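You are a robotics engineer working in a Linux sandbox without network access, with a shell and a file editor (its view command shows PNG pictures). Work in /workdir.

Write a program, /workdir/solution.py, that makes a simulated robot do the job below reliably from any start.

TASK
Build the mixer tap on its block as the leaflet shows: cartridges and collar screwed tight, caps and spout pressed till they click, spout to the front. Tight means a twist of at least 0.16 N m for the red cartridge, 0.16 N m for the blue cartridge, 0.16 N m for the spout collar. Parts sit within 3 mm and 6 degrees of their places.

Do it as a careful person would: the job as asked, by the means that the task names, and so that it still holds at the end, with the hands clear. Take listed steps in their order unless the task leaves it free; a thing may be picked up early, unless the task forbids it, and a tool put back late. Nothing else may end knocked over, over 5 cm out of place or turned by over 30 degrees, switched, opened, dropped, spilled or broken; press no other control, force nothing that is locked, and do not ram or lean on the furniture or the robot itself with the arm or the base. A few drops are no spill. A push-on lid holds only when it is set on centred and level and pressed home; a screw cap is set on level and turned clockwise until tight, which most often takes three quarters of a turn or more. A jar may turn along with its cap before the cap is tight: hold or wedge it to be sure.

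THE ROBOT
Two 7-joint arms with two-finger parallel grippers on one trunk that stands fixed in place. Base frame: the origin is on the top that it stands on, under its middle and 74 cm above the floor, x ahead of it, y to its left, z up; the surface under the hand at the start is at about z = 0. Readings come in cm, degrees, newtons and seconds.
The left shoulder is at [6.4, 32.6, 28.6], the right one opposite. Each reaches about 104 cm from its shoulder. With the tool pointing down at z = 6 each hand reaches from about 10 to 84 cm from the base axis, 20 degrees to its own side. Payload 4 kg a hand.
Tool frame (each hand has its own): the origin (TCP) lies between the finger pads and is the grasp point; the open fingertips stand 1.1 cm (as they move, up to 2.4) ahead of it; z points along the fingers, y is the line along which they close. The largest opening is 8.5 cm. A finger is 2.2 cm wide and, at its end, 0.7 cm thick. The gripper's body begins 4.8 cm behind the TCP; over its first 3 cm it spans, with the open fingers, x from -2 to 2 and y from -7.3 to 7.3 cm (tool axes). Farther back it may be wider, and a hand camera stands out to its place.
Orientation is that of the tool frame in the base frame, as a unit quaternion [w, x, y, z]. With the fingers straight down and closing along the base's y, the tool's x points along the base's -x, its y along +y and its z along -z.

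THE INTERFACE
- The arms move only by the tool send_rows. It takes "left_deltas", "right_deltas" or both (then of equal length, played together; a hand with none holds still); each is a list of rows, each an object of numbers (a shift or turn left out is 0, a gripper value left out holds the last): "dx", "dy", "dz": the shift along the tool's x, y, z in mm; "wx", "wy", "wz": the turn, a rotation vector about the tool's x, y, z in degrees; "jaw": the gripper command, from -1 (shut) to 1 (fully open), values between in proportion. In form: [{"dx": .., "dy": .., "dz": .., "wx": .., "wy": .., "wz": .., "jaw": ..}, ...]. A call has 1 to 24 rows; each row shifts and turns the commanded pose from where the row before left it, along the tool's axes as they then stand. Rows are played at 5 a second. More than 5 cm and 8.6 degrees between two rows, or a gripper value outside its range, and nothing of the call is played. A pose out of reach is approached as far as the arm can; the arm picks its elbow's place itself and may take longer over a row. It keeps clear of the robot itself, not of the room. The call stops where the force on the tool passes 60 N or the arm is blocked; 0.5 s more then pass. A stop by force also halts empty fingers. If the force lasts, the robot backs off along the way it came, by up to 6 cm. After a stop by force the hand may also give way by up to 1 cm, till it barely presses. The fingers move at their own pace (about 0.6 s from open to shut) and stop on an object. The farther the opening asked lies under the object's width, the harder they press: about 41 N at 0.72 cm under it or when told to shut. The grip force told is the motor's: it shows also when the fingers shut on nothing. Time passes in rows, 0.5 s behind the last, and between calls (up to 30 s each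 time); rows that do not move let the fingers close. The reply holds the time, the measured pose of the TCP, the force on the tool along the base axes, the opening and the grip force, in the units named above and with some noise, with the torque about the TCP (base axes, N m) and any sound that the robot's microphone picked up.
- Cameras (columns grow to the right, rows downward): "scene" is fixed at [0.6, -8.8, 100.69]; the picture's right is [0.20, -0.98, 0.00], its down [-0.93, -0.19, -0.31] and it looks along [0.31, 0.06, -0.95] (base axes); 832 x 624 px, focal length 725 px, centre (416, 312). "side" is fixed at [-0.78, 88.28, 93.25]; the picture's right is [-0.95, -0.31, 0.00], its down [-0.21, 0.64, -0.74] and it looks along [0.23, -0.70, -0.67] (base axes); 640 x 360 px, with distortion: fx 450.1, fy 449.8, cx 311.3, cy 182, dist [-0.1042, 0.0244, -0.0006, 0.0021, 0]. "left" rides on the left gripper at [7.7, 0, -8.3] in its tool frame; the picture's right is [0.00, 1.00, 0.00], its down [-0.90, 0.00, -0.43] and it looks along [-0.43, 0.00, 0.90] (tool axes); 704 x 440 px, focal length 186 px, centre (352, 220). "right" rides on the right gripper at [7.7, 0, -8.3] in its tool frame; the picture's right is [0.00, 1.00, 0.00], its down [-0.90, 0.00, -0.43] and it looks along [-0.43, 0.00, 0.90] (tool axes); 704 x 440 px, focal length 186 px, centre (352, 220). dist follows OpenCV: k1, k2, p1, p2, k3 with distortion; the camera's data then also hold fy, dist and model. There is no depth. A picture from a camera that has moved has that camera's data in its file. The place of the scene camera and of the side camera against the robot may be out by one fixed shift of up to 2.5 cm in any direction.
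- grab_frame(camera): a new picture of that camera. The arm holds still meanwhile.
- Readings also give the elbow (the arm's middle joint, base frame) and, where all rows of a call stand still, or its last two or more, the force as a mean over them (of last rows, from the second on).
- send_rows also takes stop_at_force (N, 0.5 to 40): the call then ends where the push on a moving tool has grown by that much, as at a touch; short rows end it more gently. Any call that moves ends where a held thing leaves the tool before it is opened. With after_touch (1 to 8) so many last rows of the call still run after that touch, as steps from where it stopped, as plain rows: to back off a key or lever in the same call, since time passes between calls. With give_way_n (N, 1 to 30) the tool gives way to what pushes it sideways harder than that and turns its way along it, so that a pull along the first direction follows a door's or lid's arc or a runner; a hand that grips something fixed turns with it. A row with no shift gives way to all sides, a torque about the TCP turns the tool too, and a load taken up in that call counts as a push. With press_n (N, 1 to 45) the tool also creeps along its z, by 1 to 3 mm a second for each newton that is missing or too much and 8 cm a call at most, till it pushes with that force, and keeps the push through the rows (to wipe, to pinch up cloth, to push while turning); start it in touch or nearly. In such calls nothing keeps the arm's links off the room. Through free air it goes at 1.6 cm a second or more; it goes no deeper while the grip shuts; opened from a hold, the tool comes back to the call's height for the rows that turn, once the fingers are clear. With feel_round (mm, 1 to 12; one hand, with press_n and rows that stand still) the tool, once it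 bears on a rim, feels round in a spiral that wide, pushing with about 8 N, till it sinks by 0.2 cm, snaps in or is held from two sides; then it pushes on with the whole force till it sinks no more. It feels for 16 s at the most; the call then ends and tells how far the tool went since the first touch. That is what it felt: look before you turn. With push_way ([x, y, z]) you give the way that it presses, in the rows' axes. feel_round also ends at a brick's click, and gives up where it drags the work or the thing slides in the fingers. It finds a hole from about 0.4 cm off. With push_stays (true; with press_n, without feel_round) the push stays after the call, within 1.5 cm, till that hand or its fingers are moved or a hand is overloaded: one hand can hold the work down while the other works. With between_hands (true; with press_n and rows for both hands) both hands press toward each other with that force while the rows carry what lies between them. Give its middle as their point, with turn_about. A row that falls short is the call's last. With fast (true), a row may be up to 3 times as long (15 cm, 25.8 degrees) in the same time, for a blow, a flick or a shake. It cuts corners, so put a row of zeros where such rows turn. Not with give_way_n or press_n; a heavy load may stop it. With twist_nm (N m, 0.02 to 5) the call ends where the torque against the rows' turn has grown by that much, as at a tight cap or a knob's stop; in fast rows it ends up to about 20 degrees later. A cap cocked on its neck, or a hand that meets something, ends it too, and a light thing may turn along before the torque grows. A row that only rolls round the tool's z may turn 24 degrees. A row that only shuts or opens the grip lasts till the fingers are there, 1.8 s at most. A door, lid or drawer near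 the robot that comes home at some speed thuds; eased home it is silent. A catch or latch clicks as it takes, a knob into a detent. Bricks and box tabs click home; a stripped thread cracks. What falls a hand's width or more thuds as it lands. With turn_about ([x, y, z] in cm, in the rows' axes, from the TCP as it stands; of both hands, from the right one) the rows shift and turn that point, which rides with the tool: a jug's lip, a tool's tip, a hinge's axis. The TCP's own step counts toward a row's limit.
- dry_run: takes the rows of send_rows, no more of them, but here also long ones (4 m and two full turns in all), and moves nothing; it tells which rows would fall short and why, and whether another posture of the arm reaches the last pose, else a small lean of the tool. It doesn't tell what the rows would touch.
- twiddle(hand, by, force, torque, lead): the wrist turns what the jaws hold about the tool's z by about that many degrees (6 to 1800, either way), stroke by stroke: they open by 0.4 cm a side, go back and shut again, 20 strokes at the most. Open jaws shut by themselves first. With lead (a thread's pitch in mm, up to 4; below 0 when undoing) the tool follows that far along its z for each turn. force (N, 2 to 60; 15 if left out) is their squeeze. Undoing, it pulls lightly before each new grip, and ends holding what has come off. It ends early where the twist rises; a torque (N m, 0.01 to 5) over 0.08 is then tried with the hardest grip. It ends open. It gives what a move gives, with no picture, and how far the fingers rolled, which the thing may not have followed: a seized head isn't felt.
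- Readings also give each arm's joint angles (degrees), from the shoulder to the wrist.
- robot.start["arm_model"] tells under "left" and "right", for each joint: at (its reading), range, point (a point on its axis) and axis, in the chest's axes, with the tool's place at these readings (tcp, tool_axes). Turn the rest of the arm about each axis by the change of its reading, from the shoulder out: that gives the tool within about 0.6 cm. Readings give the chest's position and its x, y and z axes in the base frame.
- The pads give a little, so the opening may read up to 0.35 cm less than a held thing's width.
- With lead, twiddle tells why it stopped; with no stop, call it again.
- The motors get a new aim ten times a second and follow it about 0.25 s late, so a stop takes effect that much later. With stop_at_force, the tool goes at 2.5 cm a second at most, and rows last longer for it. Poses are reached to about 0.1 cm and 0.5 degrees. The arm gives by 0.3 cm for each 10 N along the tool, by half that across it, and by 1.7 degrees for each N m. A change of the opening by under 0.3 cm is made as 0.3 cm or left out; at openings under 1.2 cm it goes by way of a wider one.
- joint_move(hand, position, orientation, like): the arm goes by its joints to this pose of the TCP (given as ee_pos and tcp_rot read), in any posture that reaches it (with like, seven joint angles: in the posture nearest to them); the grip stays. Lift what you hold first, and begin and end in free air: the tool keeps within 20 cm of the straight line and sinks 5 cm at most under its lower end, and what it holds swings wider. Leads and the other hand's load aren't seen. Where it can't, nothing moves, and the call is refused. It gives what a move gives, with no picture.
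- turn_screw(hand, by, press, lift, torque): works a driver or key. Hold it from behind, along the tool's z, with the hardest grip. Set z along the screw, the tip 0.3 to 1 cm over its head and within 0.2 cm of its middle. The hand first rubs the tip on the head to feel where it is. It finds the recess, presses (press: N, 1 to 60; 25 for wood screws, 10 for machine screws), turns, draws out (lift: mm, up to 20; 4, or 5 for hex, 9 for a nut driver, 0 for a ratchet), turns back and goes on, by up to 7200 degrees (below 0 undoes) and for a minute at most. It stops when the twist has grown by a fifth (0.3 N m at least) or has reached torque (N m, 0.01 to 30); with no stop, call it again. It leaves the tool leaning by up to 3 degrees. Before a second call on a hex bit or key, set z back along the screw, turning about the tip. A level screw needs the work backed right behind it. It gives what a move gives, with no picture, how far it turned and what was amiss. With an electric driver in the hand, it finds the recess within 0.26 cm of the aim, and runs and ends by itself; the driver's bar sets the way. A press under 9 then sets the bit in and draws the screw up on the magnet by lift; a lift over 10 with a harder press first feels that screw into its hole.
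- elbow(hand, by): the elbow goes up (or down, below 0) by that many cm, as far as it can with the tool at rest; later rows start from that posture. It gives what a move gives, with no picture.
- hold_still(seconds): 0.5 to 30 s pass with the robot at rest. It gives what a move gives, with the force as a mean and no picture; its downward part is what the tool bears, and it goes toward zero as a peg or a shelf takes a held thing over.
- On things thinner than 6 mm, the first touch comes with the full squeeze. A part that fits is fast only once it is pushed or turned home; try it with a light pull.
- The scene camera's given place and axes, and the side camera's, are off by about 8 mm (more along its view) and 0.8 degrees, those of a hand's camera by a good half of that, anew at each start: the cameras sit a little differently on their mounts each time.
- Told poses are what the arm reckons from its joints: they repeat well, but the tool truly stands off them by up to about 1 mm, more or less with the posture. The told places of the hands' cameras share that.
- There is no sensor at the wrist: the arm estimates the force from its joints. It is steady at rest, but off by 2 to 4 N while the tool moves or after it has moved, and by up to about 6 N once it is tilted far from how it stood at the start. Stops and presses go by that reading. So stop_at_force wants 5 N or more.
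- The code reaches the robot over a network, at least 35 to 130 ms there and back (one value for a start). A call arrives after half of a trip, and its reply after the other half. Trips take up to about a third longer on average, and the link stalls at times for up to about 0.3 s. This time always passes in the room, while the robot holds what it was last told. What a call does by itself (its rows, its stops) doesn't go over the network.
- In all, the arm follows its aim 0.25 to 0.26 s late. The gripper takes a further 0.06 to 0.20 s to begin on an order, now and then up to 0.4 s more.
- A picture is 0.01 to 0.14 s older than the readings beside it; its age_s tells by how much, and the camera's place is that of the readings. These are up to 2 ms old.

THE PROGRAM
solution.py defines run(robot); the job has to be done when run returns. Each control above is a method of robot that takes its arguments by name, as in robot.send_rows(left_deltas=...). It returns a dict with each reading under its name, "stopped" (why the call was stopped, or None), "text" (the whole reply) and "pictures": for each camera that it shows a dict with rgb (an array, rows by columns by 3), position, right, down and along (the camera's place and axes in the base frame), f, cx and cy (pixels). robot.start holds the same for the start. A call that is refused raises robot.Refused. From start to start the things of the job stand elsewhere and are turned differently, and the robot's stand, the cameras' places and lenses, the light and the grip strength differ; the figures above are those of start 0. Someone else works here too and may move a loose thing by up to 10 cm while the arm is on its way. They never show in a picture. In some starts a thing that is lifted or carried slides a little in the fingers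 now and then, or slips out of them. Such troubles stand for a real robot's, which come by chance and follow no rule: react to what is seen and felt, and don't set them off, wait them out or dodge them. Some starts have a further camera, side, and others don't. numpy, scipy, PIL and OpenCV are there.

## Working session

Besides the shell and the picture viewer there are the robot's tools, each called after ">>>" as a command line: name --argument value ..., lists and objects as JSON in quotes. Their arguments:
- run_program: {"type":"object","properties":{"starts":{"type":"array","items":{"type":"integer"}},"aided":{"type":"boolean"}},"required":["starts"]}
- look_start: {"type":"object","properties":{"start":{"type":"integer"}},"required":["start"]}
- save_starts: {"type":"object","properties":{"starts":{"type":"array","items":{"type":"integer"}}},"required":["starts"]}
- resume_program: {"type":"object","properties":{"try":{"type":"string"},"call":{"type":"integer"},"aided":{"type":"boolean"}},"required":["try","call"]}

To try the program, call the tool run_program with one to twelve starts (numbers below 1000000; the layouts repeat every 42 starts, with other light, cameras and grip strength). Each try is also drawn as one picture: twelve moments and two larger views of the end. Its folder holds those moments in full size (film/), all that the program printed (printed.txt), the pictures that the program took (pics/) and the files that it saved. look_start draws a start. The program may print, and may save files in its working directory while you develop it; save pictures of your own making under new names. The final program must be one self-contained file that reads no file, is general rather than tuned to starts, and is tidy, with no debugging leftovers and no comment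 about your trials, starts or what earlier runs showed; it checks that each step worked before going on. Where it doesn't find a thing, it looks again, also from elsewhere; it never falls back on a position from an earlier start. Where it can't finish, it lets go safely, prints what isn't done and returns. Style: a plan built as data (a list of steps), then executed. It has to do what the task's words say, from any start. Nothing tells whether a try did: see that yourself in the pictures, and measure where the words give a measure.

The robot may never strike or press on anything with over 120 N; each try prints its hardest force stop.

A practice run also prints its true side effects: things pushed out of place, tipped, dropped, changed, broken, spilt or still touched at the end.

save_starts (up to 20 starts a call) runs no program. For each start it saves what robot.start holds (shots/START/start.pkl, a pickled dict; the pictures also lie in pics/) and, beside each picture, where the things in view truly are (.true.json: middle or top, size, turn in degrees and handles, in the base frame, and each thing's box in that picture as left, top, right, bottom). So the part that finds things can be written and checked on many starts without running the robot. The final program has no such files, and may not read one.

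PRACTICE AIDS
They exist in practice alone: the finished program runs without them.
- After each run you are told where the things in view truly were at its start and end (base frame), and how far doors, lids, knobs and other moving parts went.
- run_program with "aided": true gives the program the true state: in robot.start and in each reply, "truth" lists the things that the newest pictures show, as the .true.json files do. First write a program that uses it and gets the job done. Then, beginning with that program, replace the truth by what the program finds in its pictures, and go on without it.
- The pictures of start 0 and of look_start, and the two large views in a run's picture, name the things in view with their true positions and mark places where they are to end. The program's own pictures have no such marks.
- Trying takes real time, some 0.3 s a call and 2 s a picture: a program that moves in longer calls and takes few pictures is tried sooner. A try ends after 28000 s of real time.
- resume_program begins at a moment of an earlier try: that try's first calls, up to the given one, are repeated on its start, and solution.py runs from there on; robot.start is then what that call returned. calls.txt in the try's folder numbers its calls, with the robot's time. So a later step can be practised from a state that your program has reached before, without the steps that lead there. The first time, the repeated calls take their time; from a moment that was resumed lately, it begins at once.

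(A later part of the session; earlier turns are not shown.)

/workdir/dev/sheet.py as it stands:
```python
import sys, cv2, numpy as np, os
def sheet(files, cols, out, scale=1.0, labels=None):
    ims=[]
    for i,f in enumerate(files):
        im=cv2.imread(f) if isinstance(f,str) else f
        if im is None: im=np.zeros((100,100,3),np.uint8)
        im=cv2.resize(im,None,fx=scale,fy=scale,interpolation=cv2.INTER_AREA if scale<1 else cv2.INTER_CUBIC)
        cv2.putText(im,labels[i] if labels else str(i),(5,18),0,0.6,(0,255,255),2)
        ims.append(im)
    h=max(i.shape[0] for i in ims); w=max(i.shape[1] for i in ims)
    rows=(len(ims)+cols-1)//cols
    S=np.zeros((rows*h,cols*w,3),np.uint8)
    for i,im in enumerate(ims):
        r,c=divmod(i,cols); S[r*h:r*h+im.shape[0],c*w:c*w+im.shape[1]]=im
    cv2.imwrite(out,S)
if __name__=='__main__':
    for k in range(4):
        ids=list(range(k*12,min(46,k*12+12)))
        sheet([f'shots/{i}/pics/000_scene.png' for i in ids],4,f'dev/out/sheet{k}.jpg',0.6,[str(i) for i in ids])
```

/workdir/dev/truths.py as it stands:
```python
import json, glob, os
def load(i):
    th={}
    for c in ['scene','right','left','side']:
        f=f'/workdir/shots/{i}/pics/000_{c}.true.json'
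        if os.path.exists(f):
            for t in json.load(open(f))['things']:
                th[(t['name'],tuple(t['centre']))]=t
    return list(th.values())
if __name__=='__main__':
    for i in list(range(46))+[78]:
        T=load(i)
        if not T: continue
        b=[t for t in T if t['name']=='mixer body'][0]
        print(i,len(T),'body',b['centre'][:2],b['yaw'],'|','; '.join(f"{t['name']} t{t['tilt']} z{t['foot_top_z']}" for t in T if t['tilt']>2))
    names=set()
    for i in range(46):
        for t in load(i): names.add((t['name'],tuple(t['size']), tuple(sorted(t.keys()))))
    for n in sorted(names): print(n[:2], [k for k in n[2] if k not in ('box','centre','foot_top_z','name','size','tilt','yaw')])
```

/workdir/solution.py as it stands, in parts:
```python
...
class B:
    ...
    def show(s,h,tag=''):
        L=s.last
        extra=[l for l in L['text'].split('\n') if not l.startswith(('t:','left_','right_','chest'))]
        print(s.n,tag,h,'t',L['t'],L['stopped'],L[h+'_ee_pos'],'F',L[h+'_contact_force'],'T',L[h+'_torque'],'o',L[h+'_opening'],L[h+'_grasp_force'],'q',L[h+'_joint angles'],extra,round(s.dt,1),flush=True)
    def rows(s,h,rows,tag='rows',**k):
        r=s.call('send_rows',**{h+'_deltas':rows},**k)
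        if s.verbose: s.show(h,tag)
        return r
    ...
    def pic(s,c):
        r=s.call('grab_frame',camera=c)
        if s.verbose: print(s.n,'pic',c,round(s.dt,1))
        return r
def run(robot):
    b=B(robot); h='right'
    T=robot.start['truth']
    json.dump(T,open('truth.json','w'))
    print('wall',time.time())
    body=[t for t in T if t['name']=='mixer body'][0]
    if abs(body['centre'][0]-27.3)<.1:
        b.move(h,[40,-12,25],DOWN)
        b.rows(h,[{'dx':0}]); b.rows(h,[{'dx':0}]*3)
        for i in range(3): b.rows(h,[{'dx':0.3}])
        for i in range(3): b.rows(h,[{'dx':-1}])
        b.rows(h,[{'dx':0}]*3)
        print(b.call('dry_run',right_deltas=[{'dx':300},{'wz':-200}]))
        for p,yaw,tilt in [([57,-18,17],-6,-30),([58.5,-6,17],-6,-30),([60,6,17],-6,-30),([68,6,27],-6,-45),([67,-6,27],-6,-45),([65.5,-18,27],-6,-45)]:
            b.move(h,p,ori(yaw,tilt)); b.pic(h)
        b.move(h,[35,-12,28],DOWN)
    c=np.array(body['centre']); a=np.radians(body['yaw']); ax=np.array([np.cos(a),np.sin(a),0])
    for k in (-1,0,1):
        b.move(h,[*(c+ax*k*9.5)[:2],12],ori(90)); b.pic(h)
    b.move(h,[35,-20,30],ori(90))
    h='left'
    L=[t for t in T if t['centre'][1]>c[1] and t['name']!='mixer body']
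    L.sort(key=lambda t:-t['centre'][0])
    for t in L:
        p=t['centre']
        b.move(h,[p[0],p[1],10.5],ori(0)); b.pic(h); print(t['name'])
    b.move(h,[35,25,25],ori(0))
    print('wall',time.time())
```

View /workdir/dev/out/a.jpg

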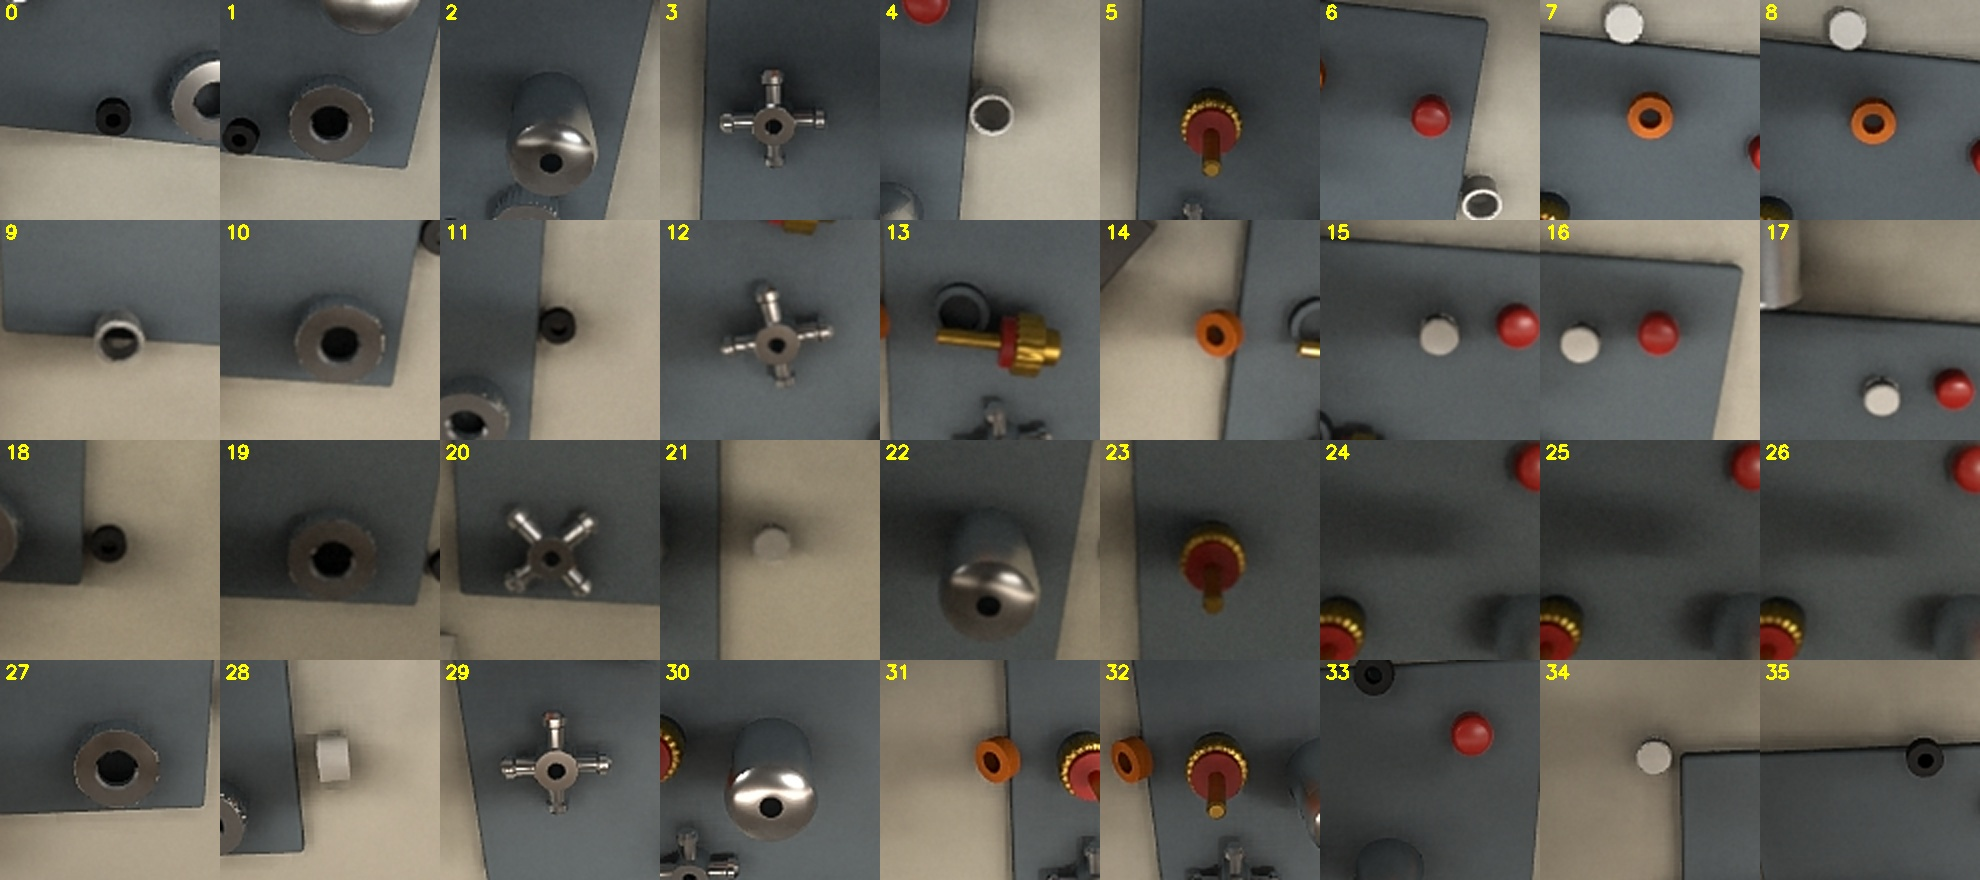

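View /workdir/dev/out/b.jpg

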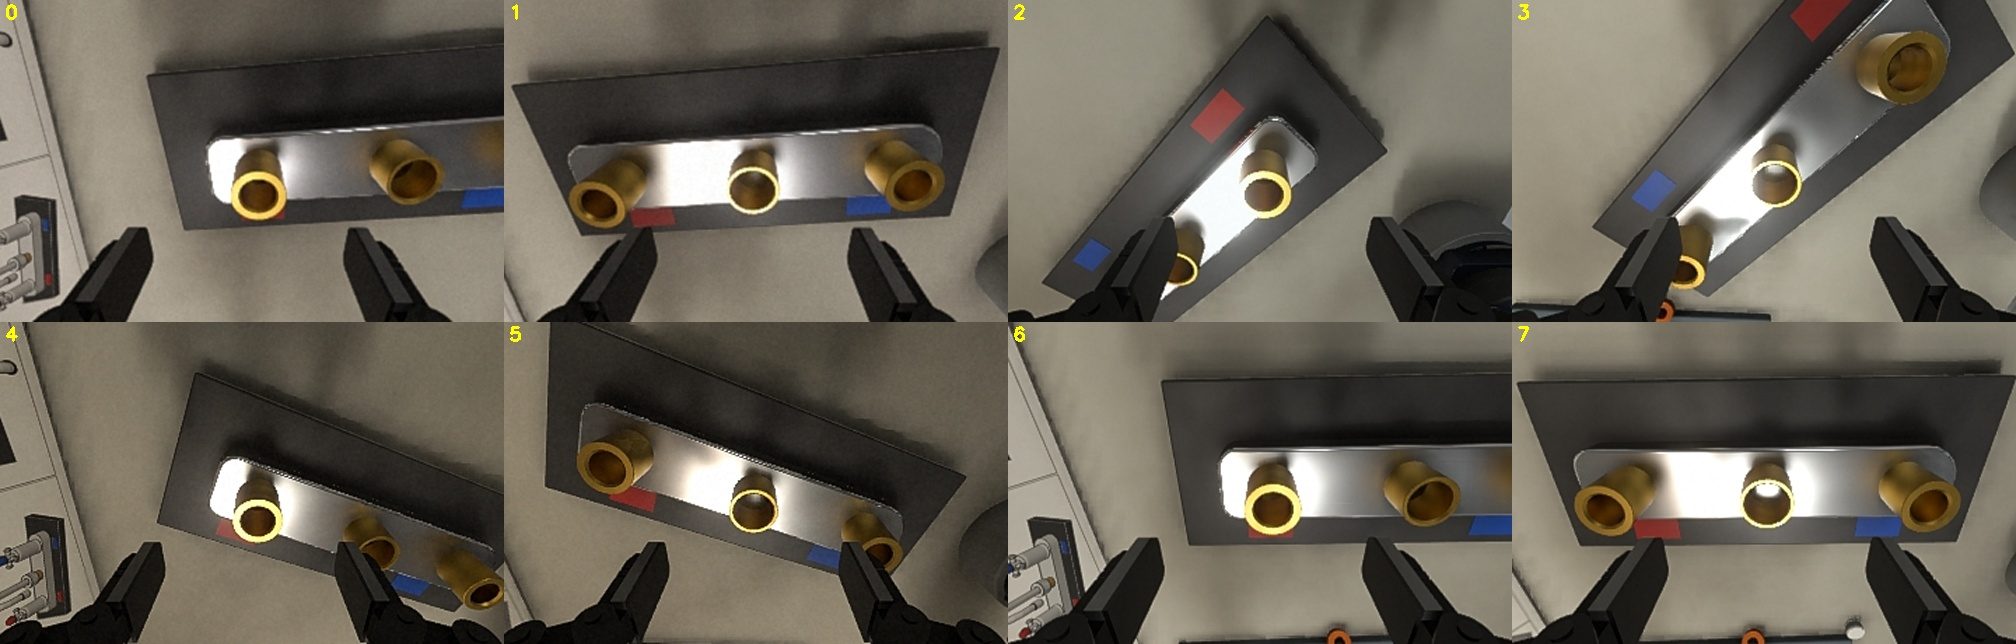

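```bash
cd /workdir && cat > dev/k0.py <<'EOF'
import pickle, numpy as np, sys
sys.path.insert(0,'dev')
from truths import load
from scipy.spatial.transform import Rotation as Rot
np.set_printoptions(precision=2,suppress=True,linewidth=170)
def zero(m):
    P=np.array(m['point'],float);A=np.array(m['axis'],float);A/=np.linalg.norm(A,axis=1)[:,None];t=np.array(m['tcp']);R=np.array(m['tool_axes']).T
    for i in range(7):
        Q=Rot.from_rotvec(A[i]*np.radians(-m['at'][i])).as_matrix()
        P[i+1:]=(P[i+1:]-P[i])@Q.T+P[i];A[i+1:]=A[i+1:]@Q.T;t=Q@(t-P[i])+P[i];R=Q@R
    return P,A,t,R
for i in (0,3):
    s=pickle.load(open(f'shots/{i}/start.pkl','rb'))
    for h in ('left','right'):
        P,A,t,R=zero(s['arm_model'][h]); print(i,h); print(np.hstack([P,A])) if i==0 else None; print(t,R.ravel())
for i in range(0,42,3):
    s=pickle.load(open(f'shots/{i}/start.pkl','rb'))
    print(i,s['left_ee_pos'],np.round(s['left_joint angles']),s['right_ee_pos'],np.round(s['right_joint angles']),s['pictures']['left']['f'],s['pictures']['right']['f'],s['pictures']['left']['rgb'].shape[:2])
import cv2
S=np.full((720,1500,3),255,np.uint8)
col={'inlet':(128,128,128),'valve':(0,0,0),'chrom':(0,160,0),'cross':(200,0,200),'spout':(0,128,255),'red c':(0,0,255),'blue ':(255,0,0),'red i':(100,100,255),'mixer':(0,200,200)}
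px=lambda x,y:(int(650-y*10),int(700-x*10))
for i in range(42):
    for t in load(i):
        c=t['centre']; cv2.circle(S,px(c[0],c[1]),4,col[t['name'][:5]],-1 if t['tilt']<60 else 1)
        if t['name']=='mixer body':
            a=np.radians(t['yaw']); d=9.5*np.array([np.cos(a),np.sin(a)]); cv2.line(S,px(*(c[:2]-d)),px(*(c[:2]+d)),(0,200,200))
for y in (-33,33):
    cv2.circle(S,px(6,y),46,(0,0,0)); cv2.circle(S,px(6,y),215,(0,0,200)); cv2.circle(S,px(6,y),700,(0,0,200))
cv2.imwrite('dev/out/a.png',S)
EOF
python3 dev/k0.py
```

```text
0 left
[[  6.    33.   -12.83   0.     0.    -1.  ]
 [  5.99  33.54   0.    -0.     1.     0.  ]
 [  6.    34.18  21.04   0.    -0.     1.  ]
 [  6.    33.54  42.07  -0.     1.     0.  ]
 [  6.    32.9   62.92   0.    -0.     1.  ]
 [  6.    32.88  73.51  -0.     1.     0.  ]
 [  6.    32.86  90.26  -0.    -0.     1.  ]]
[  6.    32.86 104.46] [-1.  0. -0. -0. -1. -0.  0. -0.  1.]
0 right
[[  6.   -33.   -12.83   0.     0.     1.  ]
 [  6.   -33.54   0.    -0.     1.     0.  ]
 [  5.99 -34.18  21.04   0.    -0.    -1.  ]
 [  6.   -33.54  42.08  -0.     1.     0.  ]
 [  5.99 -32.9   62.91  -0.     0.    -1.  ]
 [  5.99 -32.89  73.52  -0.     1.     0.  ]
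 [  6.   -32.87  90.26  -0.     0.    -1.  ]]
[  6.   -32.88 104.47] [-1.  0.  0. -0. -1. -0.  0. -0.  1.]
3 left
[  6.    32.86 104.46] [-1.  0.  0. -0. -1.  0.  0.  0.  1.]
3 right
[  5.98 -32.85 104.46] [-1.  0. -0. -0. -1.  0. -0.  0.  1.]
0 [39.14, 24.11, 30.11] [136. -46.  70. 103.  43.  95. 112.] [44.11, -12.88, 25.98] [  3.  23. -36.  91.  14.  70. 139.] 185.7 185.7 (440, 704)
3 [37.55, -2.13, 22.76] [ 54.  26.  10.  88.  -4.  66. 136.] [48.18, -54.41, 31.92] [  -0.   26.   43.   77.  -17.   84. -138.] 185.7 185.7 (440, 704)
6 [46.47, 54.34, 27.49] [  -5.   24.   35.   86.  -14.   75. -139.] [37.45, 3.55, 27.83] [ 50.  25.   1.  80.  -0.  75. 131.] 185.7 185.7 (440, 704)
9 [41.46, 48.09, 32.59] [  14.   13.   47.   92.  -10.   79. -146.] [37.37, 4.33, 32.77] [ 49.  24.  -2.  71.   1.  84. 130.] 185.7 185.7 (440, 704)
12 [43.79, 44.8, 33.98] [  25.   16.   56.   88.  -13.   83. -148.] [37.65, -0.22, 30.85] [ 44.  21.  -2.  81.   1.  79. 134.] 185.7 185.7 (440, 704)
15 [44.27, 31.6, 33.13] [-48.  25. -74.  89.  24.  84. 153.] [37.24, -5.3, 31.38] [ 33.  16. -12.  87.   3.  78. 135.] 185.7 185.7 (440, 704)
18 [41.74, 19.27, 32.23] [ -8.  14. -36.  91.   8.  78. 151.] [36.05, -10.8, 34.12] [ 18.  10. -22.  90.   4.  81. 140.] 185.7 185.7 (440, 704)
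21 [47.4, 37.84, 25.57] [  19.   19.   35.   96.  -12.   68. -161.] [37.27, -5.2, 35.73] [ 37.  15.  -6.  80.   2.  85. 137.] 185.7 185.7 (440, 704)
24 [39.13, 24.17, 33.04] [ -42.   41. -104.   96.   40.   95.  117.] [37.56, -2.38, 32.18] [ 41.  18.  -4.  82.   1.  80. 135.] 185.7 185.7 (440, 704)
27 [47.18, 41.27, 31.0] [   9.   16.   27.   88.   -8.   78. -161.] [44.65, -10.89, 25.22] [  7.  25. -33.  89.  14.  70. 138.] 185.7 185.7 (440, 704)
30 [46.91, 27.42, 24.9] [-20.  22. -39.  96.  15.  68. 158.] [50.12, -20.99, 25.13] [-17.  32. -53.  87.  26.  74. 142.] 185.7 185.7 (440, 704)
33 [42.74, 33.56, 31.34] [-50.  18. -64.  94.  17.  78. 163.] [45.76, -4.84, 26.91] [ 26.  27. -15.  79.   7.  75. 139.] 185.7 185.7 (440, 704)
36 [40.25, 22.31, 30.58] [-39.  35. -92.  97.  35.  86. 123.] [37.32, -4.66, 33.24] [ 36.  16.  -8.  83.   2.  81. 136.] 185.7 185.7 (440, 704)
39 [42.03, 18.72, 29.05] [ -8.  16. -38.  95.  10.  73. 148.] [43.47, -14.96, 24.87] [ -1.  22. -37.  95.  14.  67. 141.] 185.7 185.7 (440, 704)
```

View /workdir/dev/out/a.png

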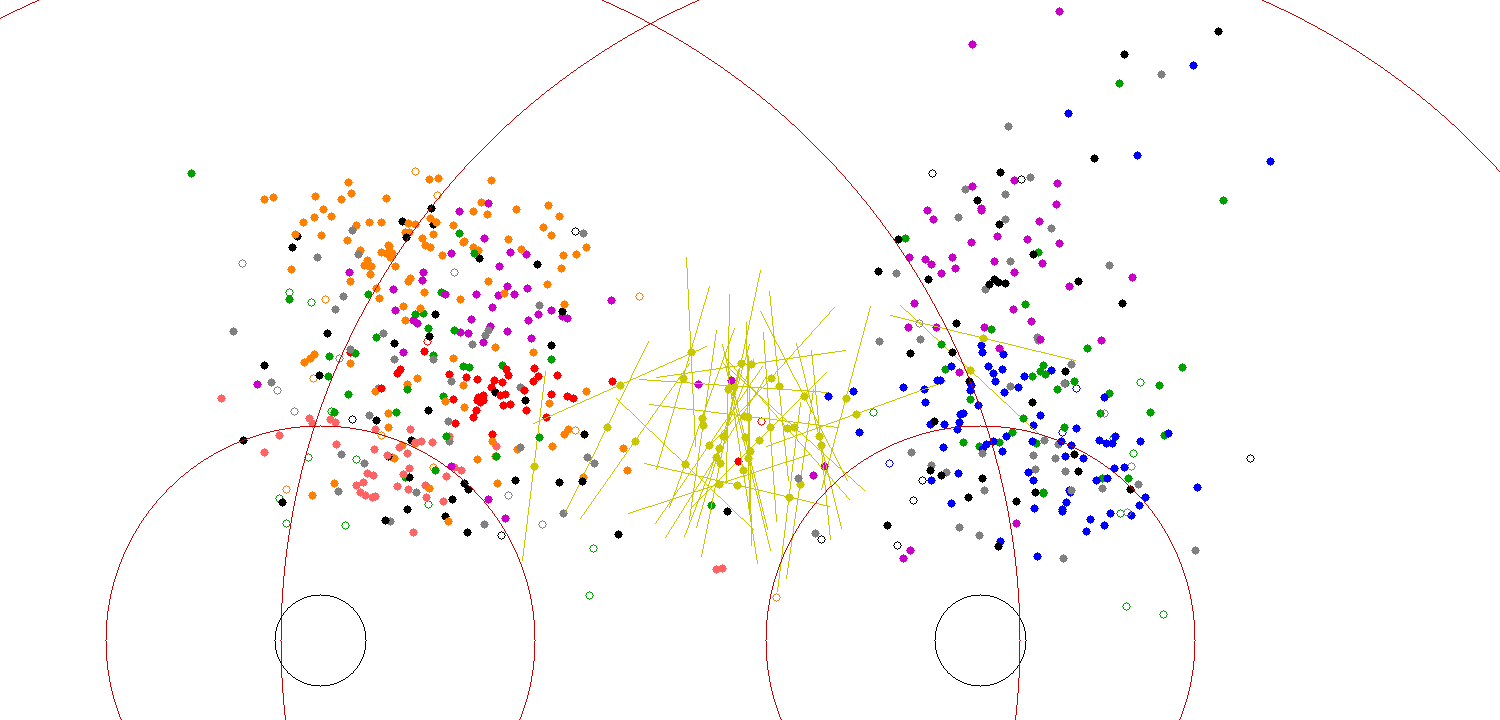

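```bash
mkdir -p /workdir/src && cd /workdir && cat > src/a_geom.py <<'EOF'
"""Builds the mixer tap on its block, step by step as the leaflet shows.

Lengths are in cm and angles in degrees, in the robot's base frame unless a name says otherwise.
"""
import itertools
from dataclasses import dataclass, field

import cv2
import numpy as np
from scipy import ndimage
from scipy.optimize import least_squares
from scipy.spatial.transform import Rotation

cv2.setNumThreads(1)

# ----------------------------------------------------------------------------------------------
# Geometry
# ----------------------------------------------------------------------------------------------

X, Y, UP = np.eye(3)
DOWN = np.diag([-1.0, 1.0, -1.0])


def unit(v):
    v = np.asarray(v, float)
    return v / np.maximum(np.linalg.norm(v, axis=-1, keepdims=True), 1e-9)


def norm(v):
    return np.linalg.norm(v, axis=-1)


def wrap(angle, period=360.0):
    return (angle + period / 2) % period - period / 2


def turn(axis, angle):
    return cv2.Rodrigues(unit(axis) * np.radians(angle))[0]


def heading(angle):
    return np.array([np.cos(np.radians(angle)), np.sin(np.radians(angle)), 0.0])


def bearing(v):
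    return np.degrees(np.arctan2(v[1], v[0]))


def angle_between(a, b):
    return np.degrees(np.arccos(np.clip(unit(a) @ unit(b), -1, 1)))


def swing(a, b):
    """The shortest rotation that takes direction a to direction b."""
    axis = np.cross(unit(a), unit(b))
    if norm(axis) < 1e-9:
        return np.eye(3) if np.dot(a, b) > 0 else turn(np.cross(a, [0.6, 0.48, 0.64]), 180)
    return turn(axis, angle_between(a, b))


def tool_axes(yaw, pitch=0.0):
    """A tool that points down with level jaws; a positive pitch raises the side with the camera."""
    return turn(UP, yaw) @ DOWN @ turn(Y, pitch)


def at_height(p, z):
    return np.array([p[0], p[1], z], float)


@dataclass
class Pose:
    p: np.ndarray
    R: np.ndarray

    def __call__(self, points):
        return np.asarray(points, float) @ self.R.T + self.p

    def __matmul__(self, other):
        return Pose(self(other.p), self.R @ other.R)

    def inverse(self):
        return Pose(-self.R.T @ self.p, self.R.T)

    def shifted(self, by):
        return Pose(self.p + by, self.R)

    @property
    def axis(self):
        return self.R[:, 2]


class Trouble(Exception):
    """A move or a step did not go as it should."""
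EOF
cat > dev/arm0.py <<'EOF'

class Arm:
    UPPER, FORE, HAND = 42.07, 31.44, 30.95

    def __init__(self, rig, side):
        self.rig, self.side = rig, side
        model, start = rig.robot.start["arm_model"][side], rig.robot.start
        self.shoulder = np.array([*model["point"][0][:2], 0.0]) + start["chest position"]
        sign = np.sign(model["axis"][0][2])
        self.signs = np.array([sign, 1, -sign, 1, -sign, 1, -sign])

    def read(self, name):
        return self.rig.last[f"{self.side}_{name}"]

    @property
    def pose(self):
        w, x, y, z = self.read("tcp_rot")
        return Pose(np.array(self.read("ee_pos"), float), Rotation.from_quat([x, y, z, w]).as_matrix())

    @property
    def angles(self):
        return np.array(self.read("joint angles")) * self.signs

    def posture(self, pose):
        wrist = pose.p - self.HAND * pose.axis - self.shoulder
        span = norm(wrist)
        bend = (span ** 2 - self.UPPER ** 2 - self.FORE ** 2) / (2 * self.UPPER * self.FORE)
        elbow = np.arccos(np.clip(bend, -1, 1))
        lean = np.arctan2(norm(wrist[:2]), wrist[2]) - np.arctan2(self.FORE * np.sin(elbow), self.UPPER + self.FORE * np.cos(elbow))
        forearm = turn(UP, bearing(wrist)) @ turn(Y, np.degrees(lean + elbow))
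        M = forearm.T @ pose.R @ turn(UP, 180)
        return np.array([bearing(wrist), np.degrees(lean), 0.0, np.degrees(elbow), bearing(M[:, 2]),
                         np.degrees(np.arccos(np.clip(M[2, 2], -1, 1))), bearing([-M[2, 0], M[2, 1]])])

    def path(self, goal, start=None, step=4.8, spin=8.4):
        a = start or self.pose
        def split(R):
            lean = swing(-UP, R[:, 2])
            return cv2.Rodrigues(lean)[0].ravel(), bearing(-(lean.T @ R)[:, 0])
        (v0, y0), (v1, y1) = split(a.R), split(goal.R)
        q0, q1 = self.angles, self.posture(goal)
        def roll(q):
            return q[6] + q[4] * np.cos(np.radians(q[5]))
        expect = (q1[0] - wrap(q0[0] + q0[2] - q1[0]) - q1[0]) * 0 + wrap(q1[0] - self.posture(a)[0]) - (q1[6] - q0[6])
        dy = expect + wrap(y1 - y0 - expect)
        n = int(max(1, np.ceil(norm(goal.p - a.p) / step), np.ceil(np.hypot(abs(dy), np.degrees(norm(v1 - v0))) * 1.1 / spin)))
        return [Pose(a.p + (goal.p - a.p) * t, cv2.Rodrigues(v0 + (v1 - v0) * t)[0] @ tool_axes(y0 + dy * t)) for t in np.linspace(0, 1, n + 1)]

    def rows(self, poses):
        rows = []
        for a, b in zip(poses, poses[1:]):
            d, w = a.R.T @ (b.p - a.p) * 10, np.degrees(cv2.Rodrigues(a.R.T @ b.R)[0].ravel())
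            rows.append(dict(zip(("dx", "dy", "dz", "wx", "wy", "wz"), map(float, (*d, *w)))))
        return rows

    def send(self, rows, **options):
        for k in range(0, len(rows), 24):
            r = self.rig.call("send_rows", **{f"{self.side}_deltas": rows[k:k + 24]}, **options)
            if r["stopped"]:
                break
        return r

    def move(self, goal, jaw=None, fast=False, step=4.8, **options):
        rows = self.rows(self.path(goal, spin=18 if fast else 8.4, step=step))
        if jaw is not None:
            rows[0]["jaw"] = jaw
        if fast: options['fast']=True
        r = self.send(rows, **options)
        self.rig.show(self.side, f"move {goal.p} err {self.pose.p-goal.p} {np.degrees(norm(cv2.Rodrigues(self.pose.R.T@goal.R)[0].ravel())):.1f} can {self.posture(self.pose)*self.signs}")
        return r

    def reposture(self, goal):
        x, y, z, w = Rotation.from_matrix(goal.R).as_quat()
        r = self.rig.call("joint_move", hand=self.side, position=goal.p.tolist(), orientation=[w, x, y, z], like=(self.posture(goal) * self.signs).tolist())
        self.rig.show(self.side, f"joint {goal.p} can {self.posture(goal)*self.signs}")

import time, json, pickle, os
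np.set_printoptions(precision=2,suppress=True,linewidth=200)
class Rig:
    def __init__(s,robot):
        s.robot=robot; s.last=robot.start; s.n=0; s.dt=0; s.f=open('log.txt','w'); s.views=[]
        s.arms={h:Arm(s,h) for h in ('left','right')}
    def call(s,name,**k):
        t=time.time(); r=getattr(s.robot,name)(**k); s.n+=1; s.dt=time.time()-t
        if 'left_ee_pos' in r: s.last=r
        return r
    def log(s,*a): print(*a,file=s.f,flush=True)
    def show(s,h,tag=''):
        L=s.last
        extra=[l for l in L['text'].split('\n') if not l.startswith(('t:','left_','right_','chest')) and 'allow a turn' not in l]
        s.log(s.n,h[0],tag,'t',L['t'],L['stopped'],L[h+'_ee_pos'],'F',L[h+'_contact_force'],'T',L[h+'_torque'],'o',L[h+'_opening'],L[h+'_grasp_force'],'q',L[h+'_joint angles'],extra,round(s.dt,1))
    def pic(s,c,tag=''):
        r=s.call('grab_frame',camera=c); p=r['pictures'][c]
        d={k:v for k,v in p.items() if k!='rgb'}; d['cam']=c; d['tag']=tag; d['n']=s.n; d['truth']=r.get('truth')
        d['file']=sorted(f for f in os.listdir('pics') if f.endswith(c+'.png'))[-1]
        if c in s.arms: P=s.arms[c].pose; d['tool']=(P.p,P.R); d['opening']=s.arms[c].read('opening')
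        s.views.append(d); pickle.dump(s.views,open('views.pkl','wb'))
        s.log(s.n,'pic',c,tag,d['file'],round(s.dt,1))
        return p
EOF
cat > dev/exp.py <<'EOF'
def run(robot):
    g=Rig(robot); T=robot.start['truth']; json.dump(T,open('truth.json','w')); t0=time.time()
    body=[t for t in T if t['name']=='mixer body'][0]; c=np.array(body['centre'])
    park={}
    for h,sg in (('left',1),('right',-1)):
        a=g.arms[h]
        a.move(Pose(at_height(a.pose.p,40),a.pose.R))
        park[h]=Pose(at_height(a.shoulder+30*heading(sg*50),42),tool_axes(sg*50+180))
        a.reposture(park[h])
    g.pic('scene')
    for h,sg in (('left',1),('right',-1)):
        a=g.arms[h]
        for x,y in ((30,42),(30,22),(30,2)):
            a.move(Pose(np.array([x,sg*y,31.]),tool_axes(180,15)),fast=True); g.pic(h,'survey')
        az=bearing(c-a.shoulder)
        for k,(yaw,z,pitch) in enumerate(((az+180-135,13,0),(az+180-45,13,0),(az+180+45,13,0),(az+180+135,13,0),(az+180,19,0))):
            if k==0: a.move(Pose(at_height(c,31),tool_axes(yaw,pitch)),fast=True)
            a.move(Pose(at_height(c,z),tool_axes(yaw,pitch)),fast=True); g.pic(h,'calib')
        a.move(Pose(at_height(c,35),a.pose.R))
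        a.move(park[h],fast=True)
    print('wall',time.time()-t0)
EOF
cat src/a_geom.py dev/arm0.py dev/exp.py > solution.py
```

```text
(no output)
```

>>> run_program --starts '[0,3,35,9]' --aided true

```text
start 0: the program ran to its end; ended at 62 s after 43 calls; force stops 0; side effects: none; picture: runs/006_start0/film.png
truly, at the start (base frame, cm): mixer body middle [27.3, -12.0, 3.6], turned -176.0 degrees; inlet filter middle [20.8, 23.4, 0.6], turned 156.0 degrees; valve seal middle [49.2, 21.9, 1.5], turned 45.0 degrees; chrome shroud middle [40.6, 28.2, 3.8], turned 54.0 degrees; cross handle middle [40.6, 17.4, 1.9], turned 2.0 degrees; inlet filter middle [24.2, -40.5, 1.6], turned 151.0 degrees; valve seal middle [41.7, -35.5, 1.5], turned 10.0 degrees; chrome shroud middle [25.8, -34.9, 3.8], turned 56.0 degrees; cross handle middle [42.7, -29.1, 1.9], turned 47.0 degrees; spout seal middle [25.5, 24.8, 1.5], turned -18.0 degrees; spout bush middle [33.8, 34.6, 0.8], turned 177.0 degrees; red cartridge middle [32.3, 18.4, 4.0], turned 84.0 degrees; red index cap middle [27.8, 31.5, 1.7], turned -113.0 degrees; blue cartridge middle [27.6, -29.4, 4.0], turned 84.0 degrees; blue index cap middle [19.1, -41.2, 1.7], turned -15.0 degrees; spout collar middle [47.8, 26.9, 2.0], turned 84.0 degrees
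truly, at the end (base frame, cm): mixer body middle [27.3, -12.0, 3.6], turned -176.0 degrees; inlet filter middle [20.8, 23.4, 0.6], turned 156.0 degrees; valve seal middle [49.2, 21.9, 1.5], turned 45.0 degrees; chrome shroud middle [40.6, 28.2, 3.8], turned 54.0 degrees; cross handle middle [40.6, 17.4, 1.9], turned 2.0 degrees; inlet filter middle [24.2, -40.5, 1.6], turned 151.0 degrees; valve seal middle [41.7, -35.5, 1.5], turned 10.0 degrees; chrome shroud middle [25.8, -34.9, 3.8], turned 56.0 degrees; cross handle middle [42.7, -29.1, 1.9], turned 47.0 degrees; spout seal middle [25.5, 24.8, 1.5], turned -18.0 degrees; spout bush middle [33.8, 34.6, 0.8], turned 177.0 degrees; red cartridge middle [32.3, 18.4, 4.0], turned 84.0 degrees; red index cap middle [27.8, 31.5, 1.7], turned -113.0 degrees; blue cartridge middle [27.6, -29.4, 4.0], turned 84.0 degrees; blue index cap middle [19.1, -41.2, 1.7], turned -15.0 degrees; spout collar middle [47.8, 26.9, 2.0], turned 84.0 degrees
wall 57.89695858955383

start 3: the program ran to its end; ended at 59 s after 43 calls; force stops 1, the hardest at 120 N; side effects: pressed on ledge with the arm or base; picture: runs/006_start3/film.png
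truly, at the start (base frame, cm): mixer body middle [33.0, -32.0, 3.6], turned -133.0 degrees; inlet filter middle [16.7, -16.5, 1.6], turned 72.0 degrees; valve seal middle [16.6, 3.2, 0.5], turned -53.0 degrees; chrome shroud middle [19.5, -6.1, 3.8], turned 126.0 degrees; cross handle middle [31.6, -4.8, 1.9], turned -51.0 degrees; inlet filter middle [62.6, -51.1, 1.6], turned 107.0 degrees; valve seal middle [64.6, -47.4, 1.5], turned 142.0 degrees; chrome shroud middle [50.0, -57.3, 3.8], turned 106.0 degrees; cross handle middle [68.9, -40.9, 1.9], turned -127.0 degrees; spout seal middle [25.4, 9.8, 1.0], turned -128.0 degrees; spout bush middle [23.0, 2.3, 1.8], turned 166.0 degrees; red cartridge middle [27.9, -11.1, 2.5], turned 110.0 degrees; red index cap middle [13.1, -6.6, 1.7], turned 129.0 degrees; blue cartridge middle [54.5, -48.7, 4.0], turned 122.0 degrees; blue index cap middle [53.9, -62.0, 1.7], turned 122.0 degrees; spout collar middle [30.9, 6.4, 2.0], turned 129.0 degrees
truly, at the end (base frame, cm): mixer body middle [33.0, -32.0, 3.6], turned -133.0 degrees; inlet filter middle [16.7, -16.5, 1.6], turned 72.0 degrees; valve seal middle [16.6, 3.2, 0.5], turned -53.0 degrees; chrome shroud middle [19.5, -6.1, 3.8], turned 126.0 degrees; cross handle middle [31.6, -4.8, 1.9], turned -51.0 degrees; inlet filter middle [62.6, -51.1, 1.6], turned 107.0 degrees; valve seal middle [64.6, -47.4, 1.5], turned 142.0 degrees; chrome shroud middle [50.0, -57.3, 3.8], turned 106.0 degrees; cross handle middle [68.9, -40.9, 1.9], turned -127.0 degrees; spout seal middle [25.4, 9.8, 1.0], turned -128.0 degrees; spout bush middle [23.0, 2.3, 1.8], turned 166.0 degrees; red cartridge middle [27.9, -11.1, 2.5], turned 110.0 degrees; red index cap middle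 [13.1, -6.6, 1.7], turned 129.0 degrees; blue cartridge middle [54.5, -48.7, 4.0], turned 122.0 degrees; blue index cap middle [53.9, -62.0, 1.7], turned 122.0 degrees; spout collar middle [30.9, 6.4, 2.0], turned 129.0 degrees
wall 62.04387283325195

start 35: the program ran to its end; ended at 58 s after 43 calls; force stops 0; side effects: none; picture: runs/006_start35/film.png
truly, at the start (base frame, cm): mixer body middle [36.2, -33.3, 3.6], turned 76.0 degrees; inlet filter middle [22.2, -14.8, 1.6], turned 90.0 degrees; valve seal middle [18.9, -7.7, 1.5], turned -76.0 degrees; chrome shroud middle [10.5, 6.1, 2.0], turned 51.0 degrees; cross handle middle [32.0, -8.1, 1.2], turned -46.0 degrees; inlet filter middle [57.4, -35.8, 0.6], turned -105.0 degrees; valve seal middle [66.9, -56.8, 0.5], turned 30.0 degrees; chrome shroud middle [61.7, -46.9, 3.8], turned 114.0 degrees; cross handle middle [65.6, -32.2, 1.9], turned -157.0 degrees; spout seal middle [10.3, -12.6, 1.2], turned 134.0 degrees; spout bush middle [40.4, 1.1, 1.2], turned 83.0 degrees; red cartridge middle [23.9, -8.8, 4.0], turned 137.0 degrees; red index cap middle [13.2, -7.2, 1.7], turned 105.0 degrees; blue cartridge middle [58.7, -41.8, 4.0], turned 136.0 degrees; blue index cap middle [63.5, -54.3, 1.7], turned -64.0 degrees; spout collar middle [26.6, 8.6, 2.0], turned 137.0 degrees
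truly, at the end (base frame, cm): mixer body middle [36.2, -33.3, 3.6], turned 76.0 degrees; inlet filter middle [22.2, -14.8, 1.6], turned 90.0 degrees; valve seal middle [18.9, -7.7, 1.5], turned -76.0 degrees; chrome shroud middle [10.5, 6.1, 2.0], turned 51.0 degrees; cross handle middle [32.0, -8.1, 1.2], turned -46.0 degrees; inlet filter middle [57.4, -35.8, 0.6], turned -105.0 degrees; valve seal middle [66.9, -56.8, 0.5], turned 30.0 degrees; chrome shroud middle [61.7, -46.9, 3.8], turned 114.0 degrees; cross handle middle [65.6, -32.2, 1.9], turned -157.0 degrees; spout seal middle [10.3, -12.6, 1.2], turned 134.0 degrees; spout bush middle [40.4, 1.1, 1.2], turned 83.0 degrees; red cartridge middle [23.9, -8.8, 4.0], turned 137.0 degrees; red index cap middle [13.2, -7.2, 1.7], turned 105.0 degrees; blue cartridge middle [58.7, -41.8, 4.0], turned 136.0 degrees; blue index cap middle [63.5, -54.3, 1.7], turned -64.0 degrees; spout collar middle [26.6, 8.6, 2.0], turned 137.0 degrees
wall 58.41797494888306

start 9: the program ran to its end; ended at 64 s after 43 calls; force stops 0; side effects: none; picture: runs/006_start9/film.png
truly, at the start (base frame, cm): mixer body middle [27.3, 4.3, 3.6], turned 154.0 degrees; inlet filter middle [31.8, 37.9, 1.6], turned 174.0 degrees; valve seal middle [47.6, 21.7, 1.5], turned -165.0 degrees; chrome shroud middle [17.7, 36.4, 2.0], turned -86.0 degrees; cross handle middle [41.1, 25.7, 1.9], turned -91.0 degrees; inlet filter middle [51.1, -31.5, 0.6], turned 93.0 degrees; valve seal middle [42.1, -27.8, 1.5], turned 123.0 degrees; chrome shroud middle [20.7, -39.3, 2.1], turned -1.0 degrees; cross handle middle [23.4, -17.4, 1.9], turned -165.0 degrees; spout seal middle [34.2, 19.7, 0.5], turned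 -170.0 degrees; spout bush middle [43.1, 35.9, 1.8], turned -6.0 degrees; red cartridge middle [33.1, 25.0, 4.0], turned 89.0 degrees; red index cap middle [27.7, 33.8, 1.7], turned -106.0 degrees; blue cartridge middle [30.9, -20.3, 4.0], turned 86.0 degrees; blue index cap middle [22.7, -30.8, 1.7], turned 86.0 degrees; spout collar middle [47.8, 34.7, 2.0], turned 89.0 degrees
truly, at the end (base frame, cm): mixer body middle [27.3, 4.3, 3.6], turned 154.0 degrees; inlet filter middle [31.8, 37.9, 1.6], turned 174.0 degrees; valve seal middle [47.6, 21.7, 1.5], turned -165.0 degrees; chrome shroud middle [17.7, 36.4, 2.0], turned -86.0 degrees; cross handle middle [41.1, 25.7, 1.9], turned -91.0 degrees; inlet filter middle [51.1, -31.5, 0.6], turned 93.0 degrees; valve seal middle [42.1, -27.8, 1.5], turned 123.0 degrees; chrome shroud middle [20.7, -39.3, 2.1], turned -1.0 degrees; cross handle middle [23.4, -17.4, 1.9], turned -165.0 degrees; spout seal middle [34.2, 19.7, 0.5], turned -170.0 degrees; spout bush middle [43.1, 35.9, 1.8], turned -6.0 degrees; red cartridge middle [33.1, 25.0, 4.0], turned 89.0 degrees; red index cap middle [27.7, 33.8, 1.7], turned -106.0 degrees; blue cartridge middle [30.9, -20.3, 4.0], turned 86.0 degrees; blue index cap middle [22.7, -30.8, 1.7], turned 86.0 degrees; spout collar middle [47.8, 34.7, 2.0], turned 89.0 degrees
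wall 58.4812126159668
```

```bash
cd /workdir && cut -c1-330 runs/006_start3/log.txt | sed 's/F \[.*\] o / o /' | grep -v pic | head -16
```

```text
1 l move [37.55 -2.13 40.  ] err [-0.12  0.05 -7.11] 0.1 can [ 48.17  22.19   0.    74.56   0.    83.25 131.72] t 1.4 stopped in row 4 (left hand): the force on the tool passed its limit at 120 N (the readings are from after the stop); the commanded pose is now the measured one [37.43, -2.08, 32.89] F [-1.6, 0.5, -0.3] T [0.01, 
2 l joint [25.29 56.   42.  ] can [-50.    -1.84   0.    87.61   0.    94.24  -0.  ] t 2.9 stopped (left hand): the arm was blocked (forearm on something outside); the commanded pose is now the measured one [37.16, -1.71, 32.63]  o 8.52 0.1 q [53.2, 21.9, 8.4, 75.5, -3.5, 83.4, 131.9] ['
3 r move [ 48.21 -54.38  40.  ] err [-0.01 -0.03  0.04] 0.2 can [ -26.83   22.3    -0.     61.33    0.15   96.16 -153.16] t 3.9 None [48.2, -54.41, 40.04]  o 8.52 0.1 q [-2.4, 25.0, 43.8, 62.4, -17.2, 98.4, -139.2] ['the left forearm leant on something, up to 8 N', 'hardest press of base, tr
4 r joint [ 25.29 -55.96  42.  ] can [-50.    -1.84  -0.    87.61  -0.    94.24   0.  ] t 11.7 None [25.29, -55.93, 41.99]  o 8.52 0.1 q [-38.2, -2.3, 11.4, 88.0, 0.4, 94.2, -0.5] ['the left forearm leant on something, up to 8 N', 'hardest press of base, trunk or arm so far: 39 N', 'stops 
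6 l move [30. 42. 31.] err [  6.74 -42.69   1.25] 172.8 can [ 47.43  20.76   0.    77.88  -0.32  82.06 125.28] t 12.7 stopped in row 2 (left hand): the arm was blocked; the commanded pose is now the measured one [36.74, -0.69, 32.25]  o 8.52 0.0 q [53.3, 20.6, 9.0, 78.2, -3.5, 82.1, 128.4] 
8 l move [30. 22. 31.] err [  6.66 -21.98   1.11] 168.3 can [ 47.3   19.75   0.    79.62   0.28  81.   120.83] t 13.7 stopped in row 2 (left hand): the arm was blocked; the commanded pose is now the measured one [36.66, 0.02, 32.11]  o 8.52 0.1 q [54.2, 19.7, 10.4, 79.9, -3.3, 81.1, 124.3]
10 l move [30.  2. 31.] err [-0.01 -0.05  0.05] 0.4 can [ 62.76   6.78   0.   100.61  14.5   66.37 -68.22] t 16.9 None [29.99, 1.95, 31.05]  o 8.52 0.2 q [123.6, 42.3, 109.8, 102.3, -36.5, 79.1, -11.2] ['the left forearm leant on something, up to 5 N', 'hardest press of base, trunk or arm
12 l move [ 33. -32.  31.] err [-0.54  4.55 -0.11] 26.5 can [ 67.18  63.14   0.     0.     1.91 116.19 109.66] t 20.8 None [32.46, -27.45, 30.89]  o 8.52 0.1 q [67.9, 61.6, 33.1, 2.6, -30.4, 115.4, 110.5] ['left hand out of reach, approached as far as the arm can: row 12 (row 12: joint 
13 l move [ 33. -32.  13.] err [ 0.03 -0.03  0.07] 0.3 can [ 67.54  68.22   0.    22.09   0.22  89.82 135.06] t 22.4 None [33.03, -32.03, 13.07]  o 8.52 0.0 q [72.5, 68.4, 29.4, 23.4, -27.0, 91.0, 141.3] ['hardest press of base, trunk or arm so far: 39 N', 'stops so far: 4, the hardest at 
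15 l move [ 33. -32.  13.] err [ 0.03  0.05 -0.08] 0.3 can [67.43 67.52  0.   23.92  0.02 88.44 44.75] t 24.7 None [33.03, -31.95, 12.92]  o 8.52 0.1 q [75.2, 69.0, 43.3, 25.4, -39.8, 91.7, 54.1] ['hardest press of base, trunk or arm so far: 39 N', 'stops so far: 4, the hardest at 120 N
17 l move [ 33. -32.  13.] err [-0.05 -0.04  0.02] 0.3 can [ 67.49  67.43   0.    23.94  -0.03  88.37 -45.01] t 27.0 None [32.95, -32.04, 13.02]  o 8.52 0.0 q [76.2, 70.0, 51.2, 25.1, -47.3, 93.3, -34.5] ['hardest press of base, trunk or arm so far: 39 N', 'stops so far: 4, the hardest at
19 l move [ 33. -32.  13.] err [ 0.06  0.03 -0.03] 0.2 can [  67.38   68.26    0.     22.19   -0.04   89.78 -134.95] t 29.2 None [33.06, -31.97, 12.97]  o 8.52 0.1 q [77.1, 71.6, 61.4, 24.3, -56.9, 95.9, -123.3] ['hardest press of base, trunk or arm so far: 39 N', 'stops so far: 4, the h
21 l move [ 33. -32.  19.] err [-0.07  0.    0.02] 0.2 can [ 67.54  72.36   0.     1.69   0.07 105.86   0.15] t 32.3 None [32.93, -32.0, 19.02]  o 8.52 0.0 q [67.5, 71.9, 5.5, 2.4, -5.5, 105.6, 0.4] ['hardest press of base, trunk or arm so far: 39 N', 'stops so far: 4, the hardest at 12
23 l move [ 33. -32.  35.] err [ -0.09   0.1  -15.01] 0.4 can [ 67.49  72.3    0.     0.     0.   107.29  -0.08] t 33.8 None [32.91, -31.9, 19.99]  o 8.52 0.1 q [67.4, 71.7, 5.6, 1.2, -5.5, 106.8, 0.2] ['left hand out of reach, approached as far as the arm can: row 1 (row 1: joint 4 at i
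24 l move [25.29 56.   42.  ] err [  3.94 -45.29 -11.66] 61.0 can [ 43.87   3.07   0.   104.13   0.02  72.96 -32.86] t 37.4 stopped in row 11 (left hand): the arm was blocked (upper arm on something outside); the commanded pose is now the measured one [29.23, 10.71, 30.34]  o 8.52 0.1 q 
25 r move [ 30. -42.  31.] err [-0.02 -0.01 -0.02] 0.4 can [-29.14 -16.51  -0.   121.25  -7.92  62.54  32.25] t 38.8 None [29.98, -42.01, 30.98]  o 8.52 0.0 q [-24.5, -16.6, 3.3, 121.4, -6.5, 62.3, 30.3] ['the left upper arm leant on something, up to 48 N', 'hardest press of base, trunk or 
```

View /workdir/runs/006_start3/film.png

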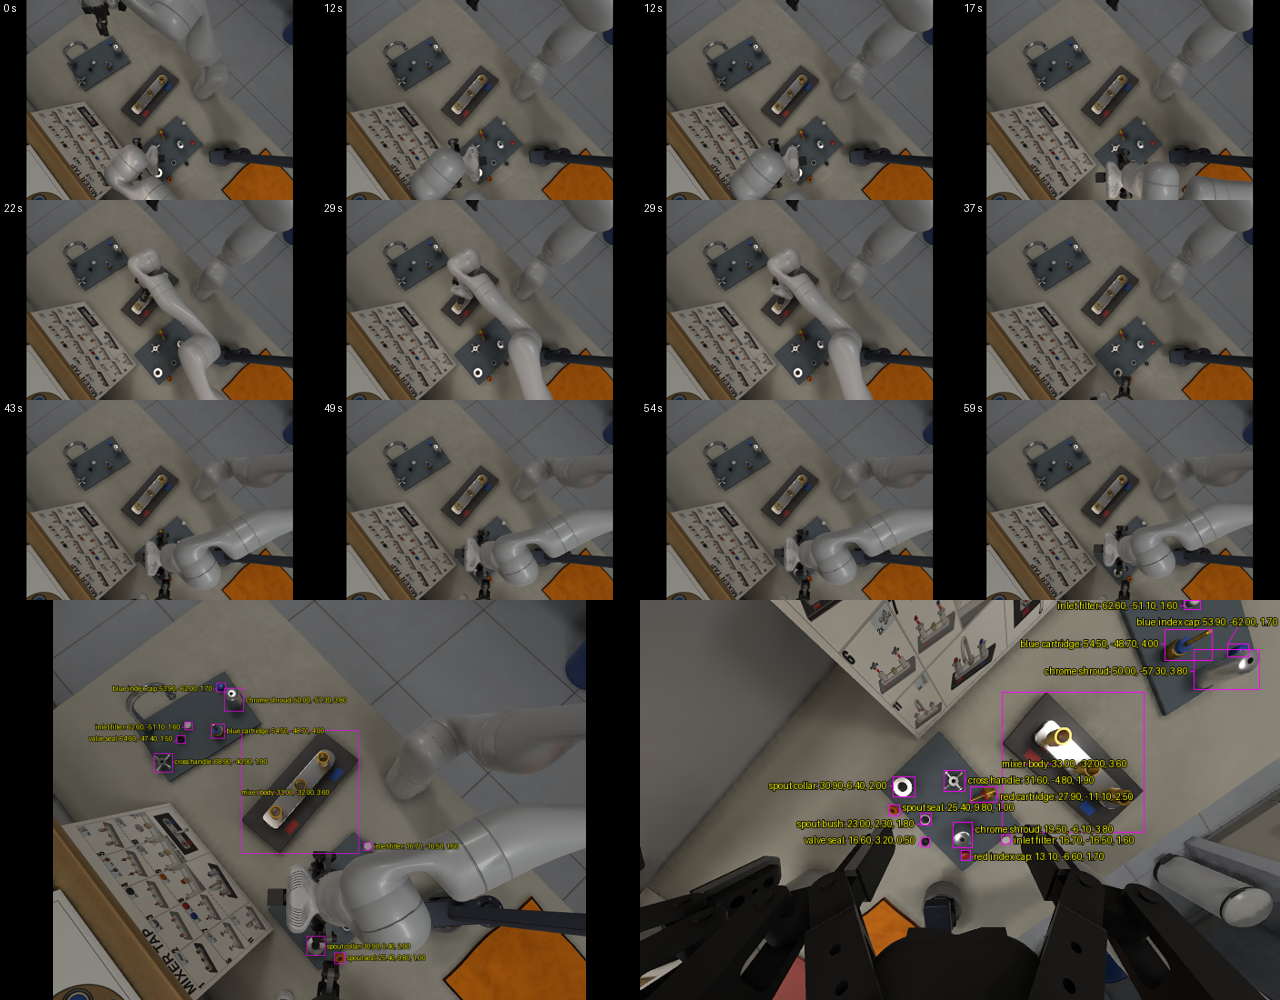

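```bash
cd /workdir && python3 -c "
import sys; sys.path.insert(0,'dev')
from sheet import *
import pickle
V=pickle.load(open('runs/006_start35/views.pkl','rb'))
fs=['shots/3/pics/000_side.png','shots/35/pics/000_side.png','shots/6/pics/000_side.png','shots/10/pics/000_side.png','shots/3/pics/000_left.png','shots/35/pics/000_left.png','shots/6/pics/000_right.png']+['runs/006_start35/pics/'+V[i]['file'] for i in (1,3)]
sheet(fs,3,'dev/out/a.jpg',0.9)
"
```

```text
(no output)
```

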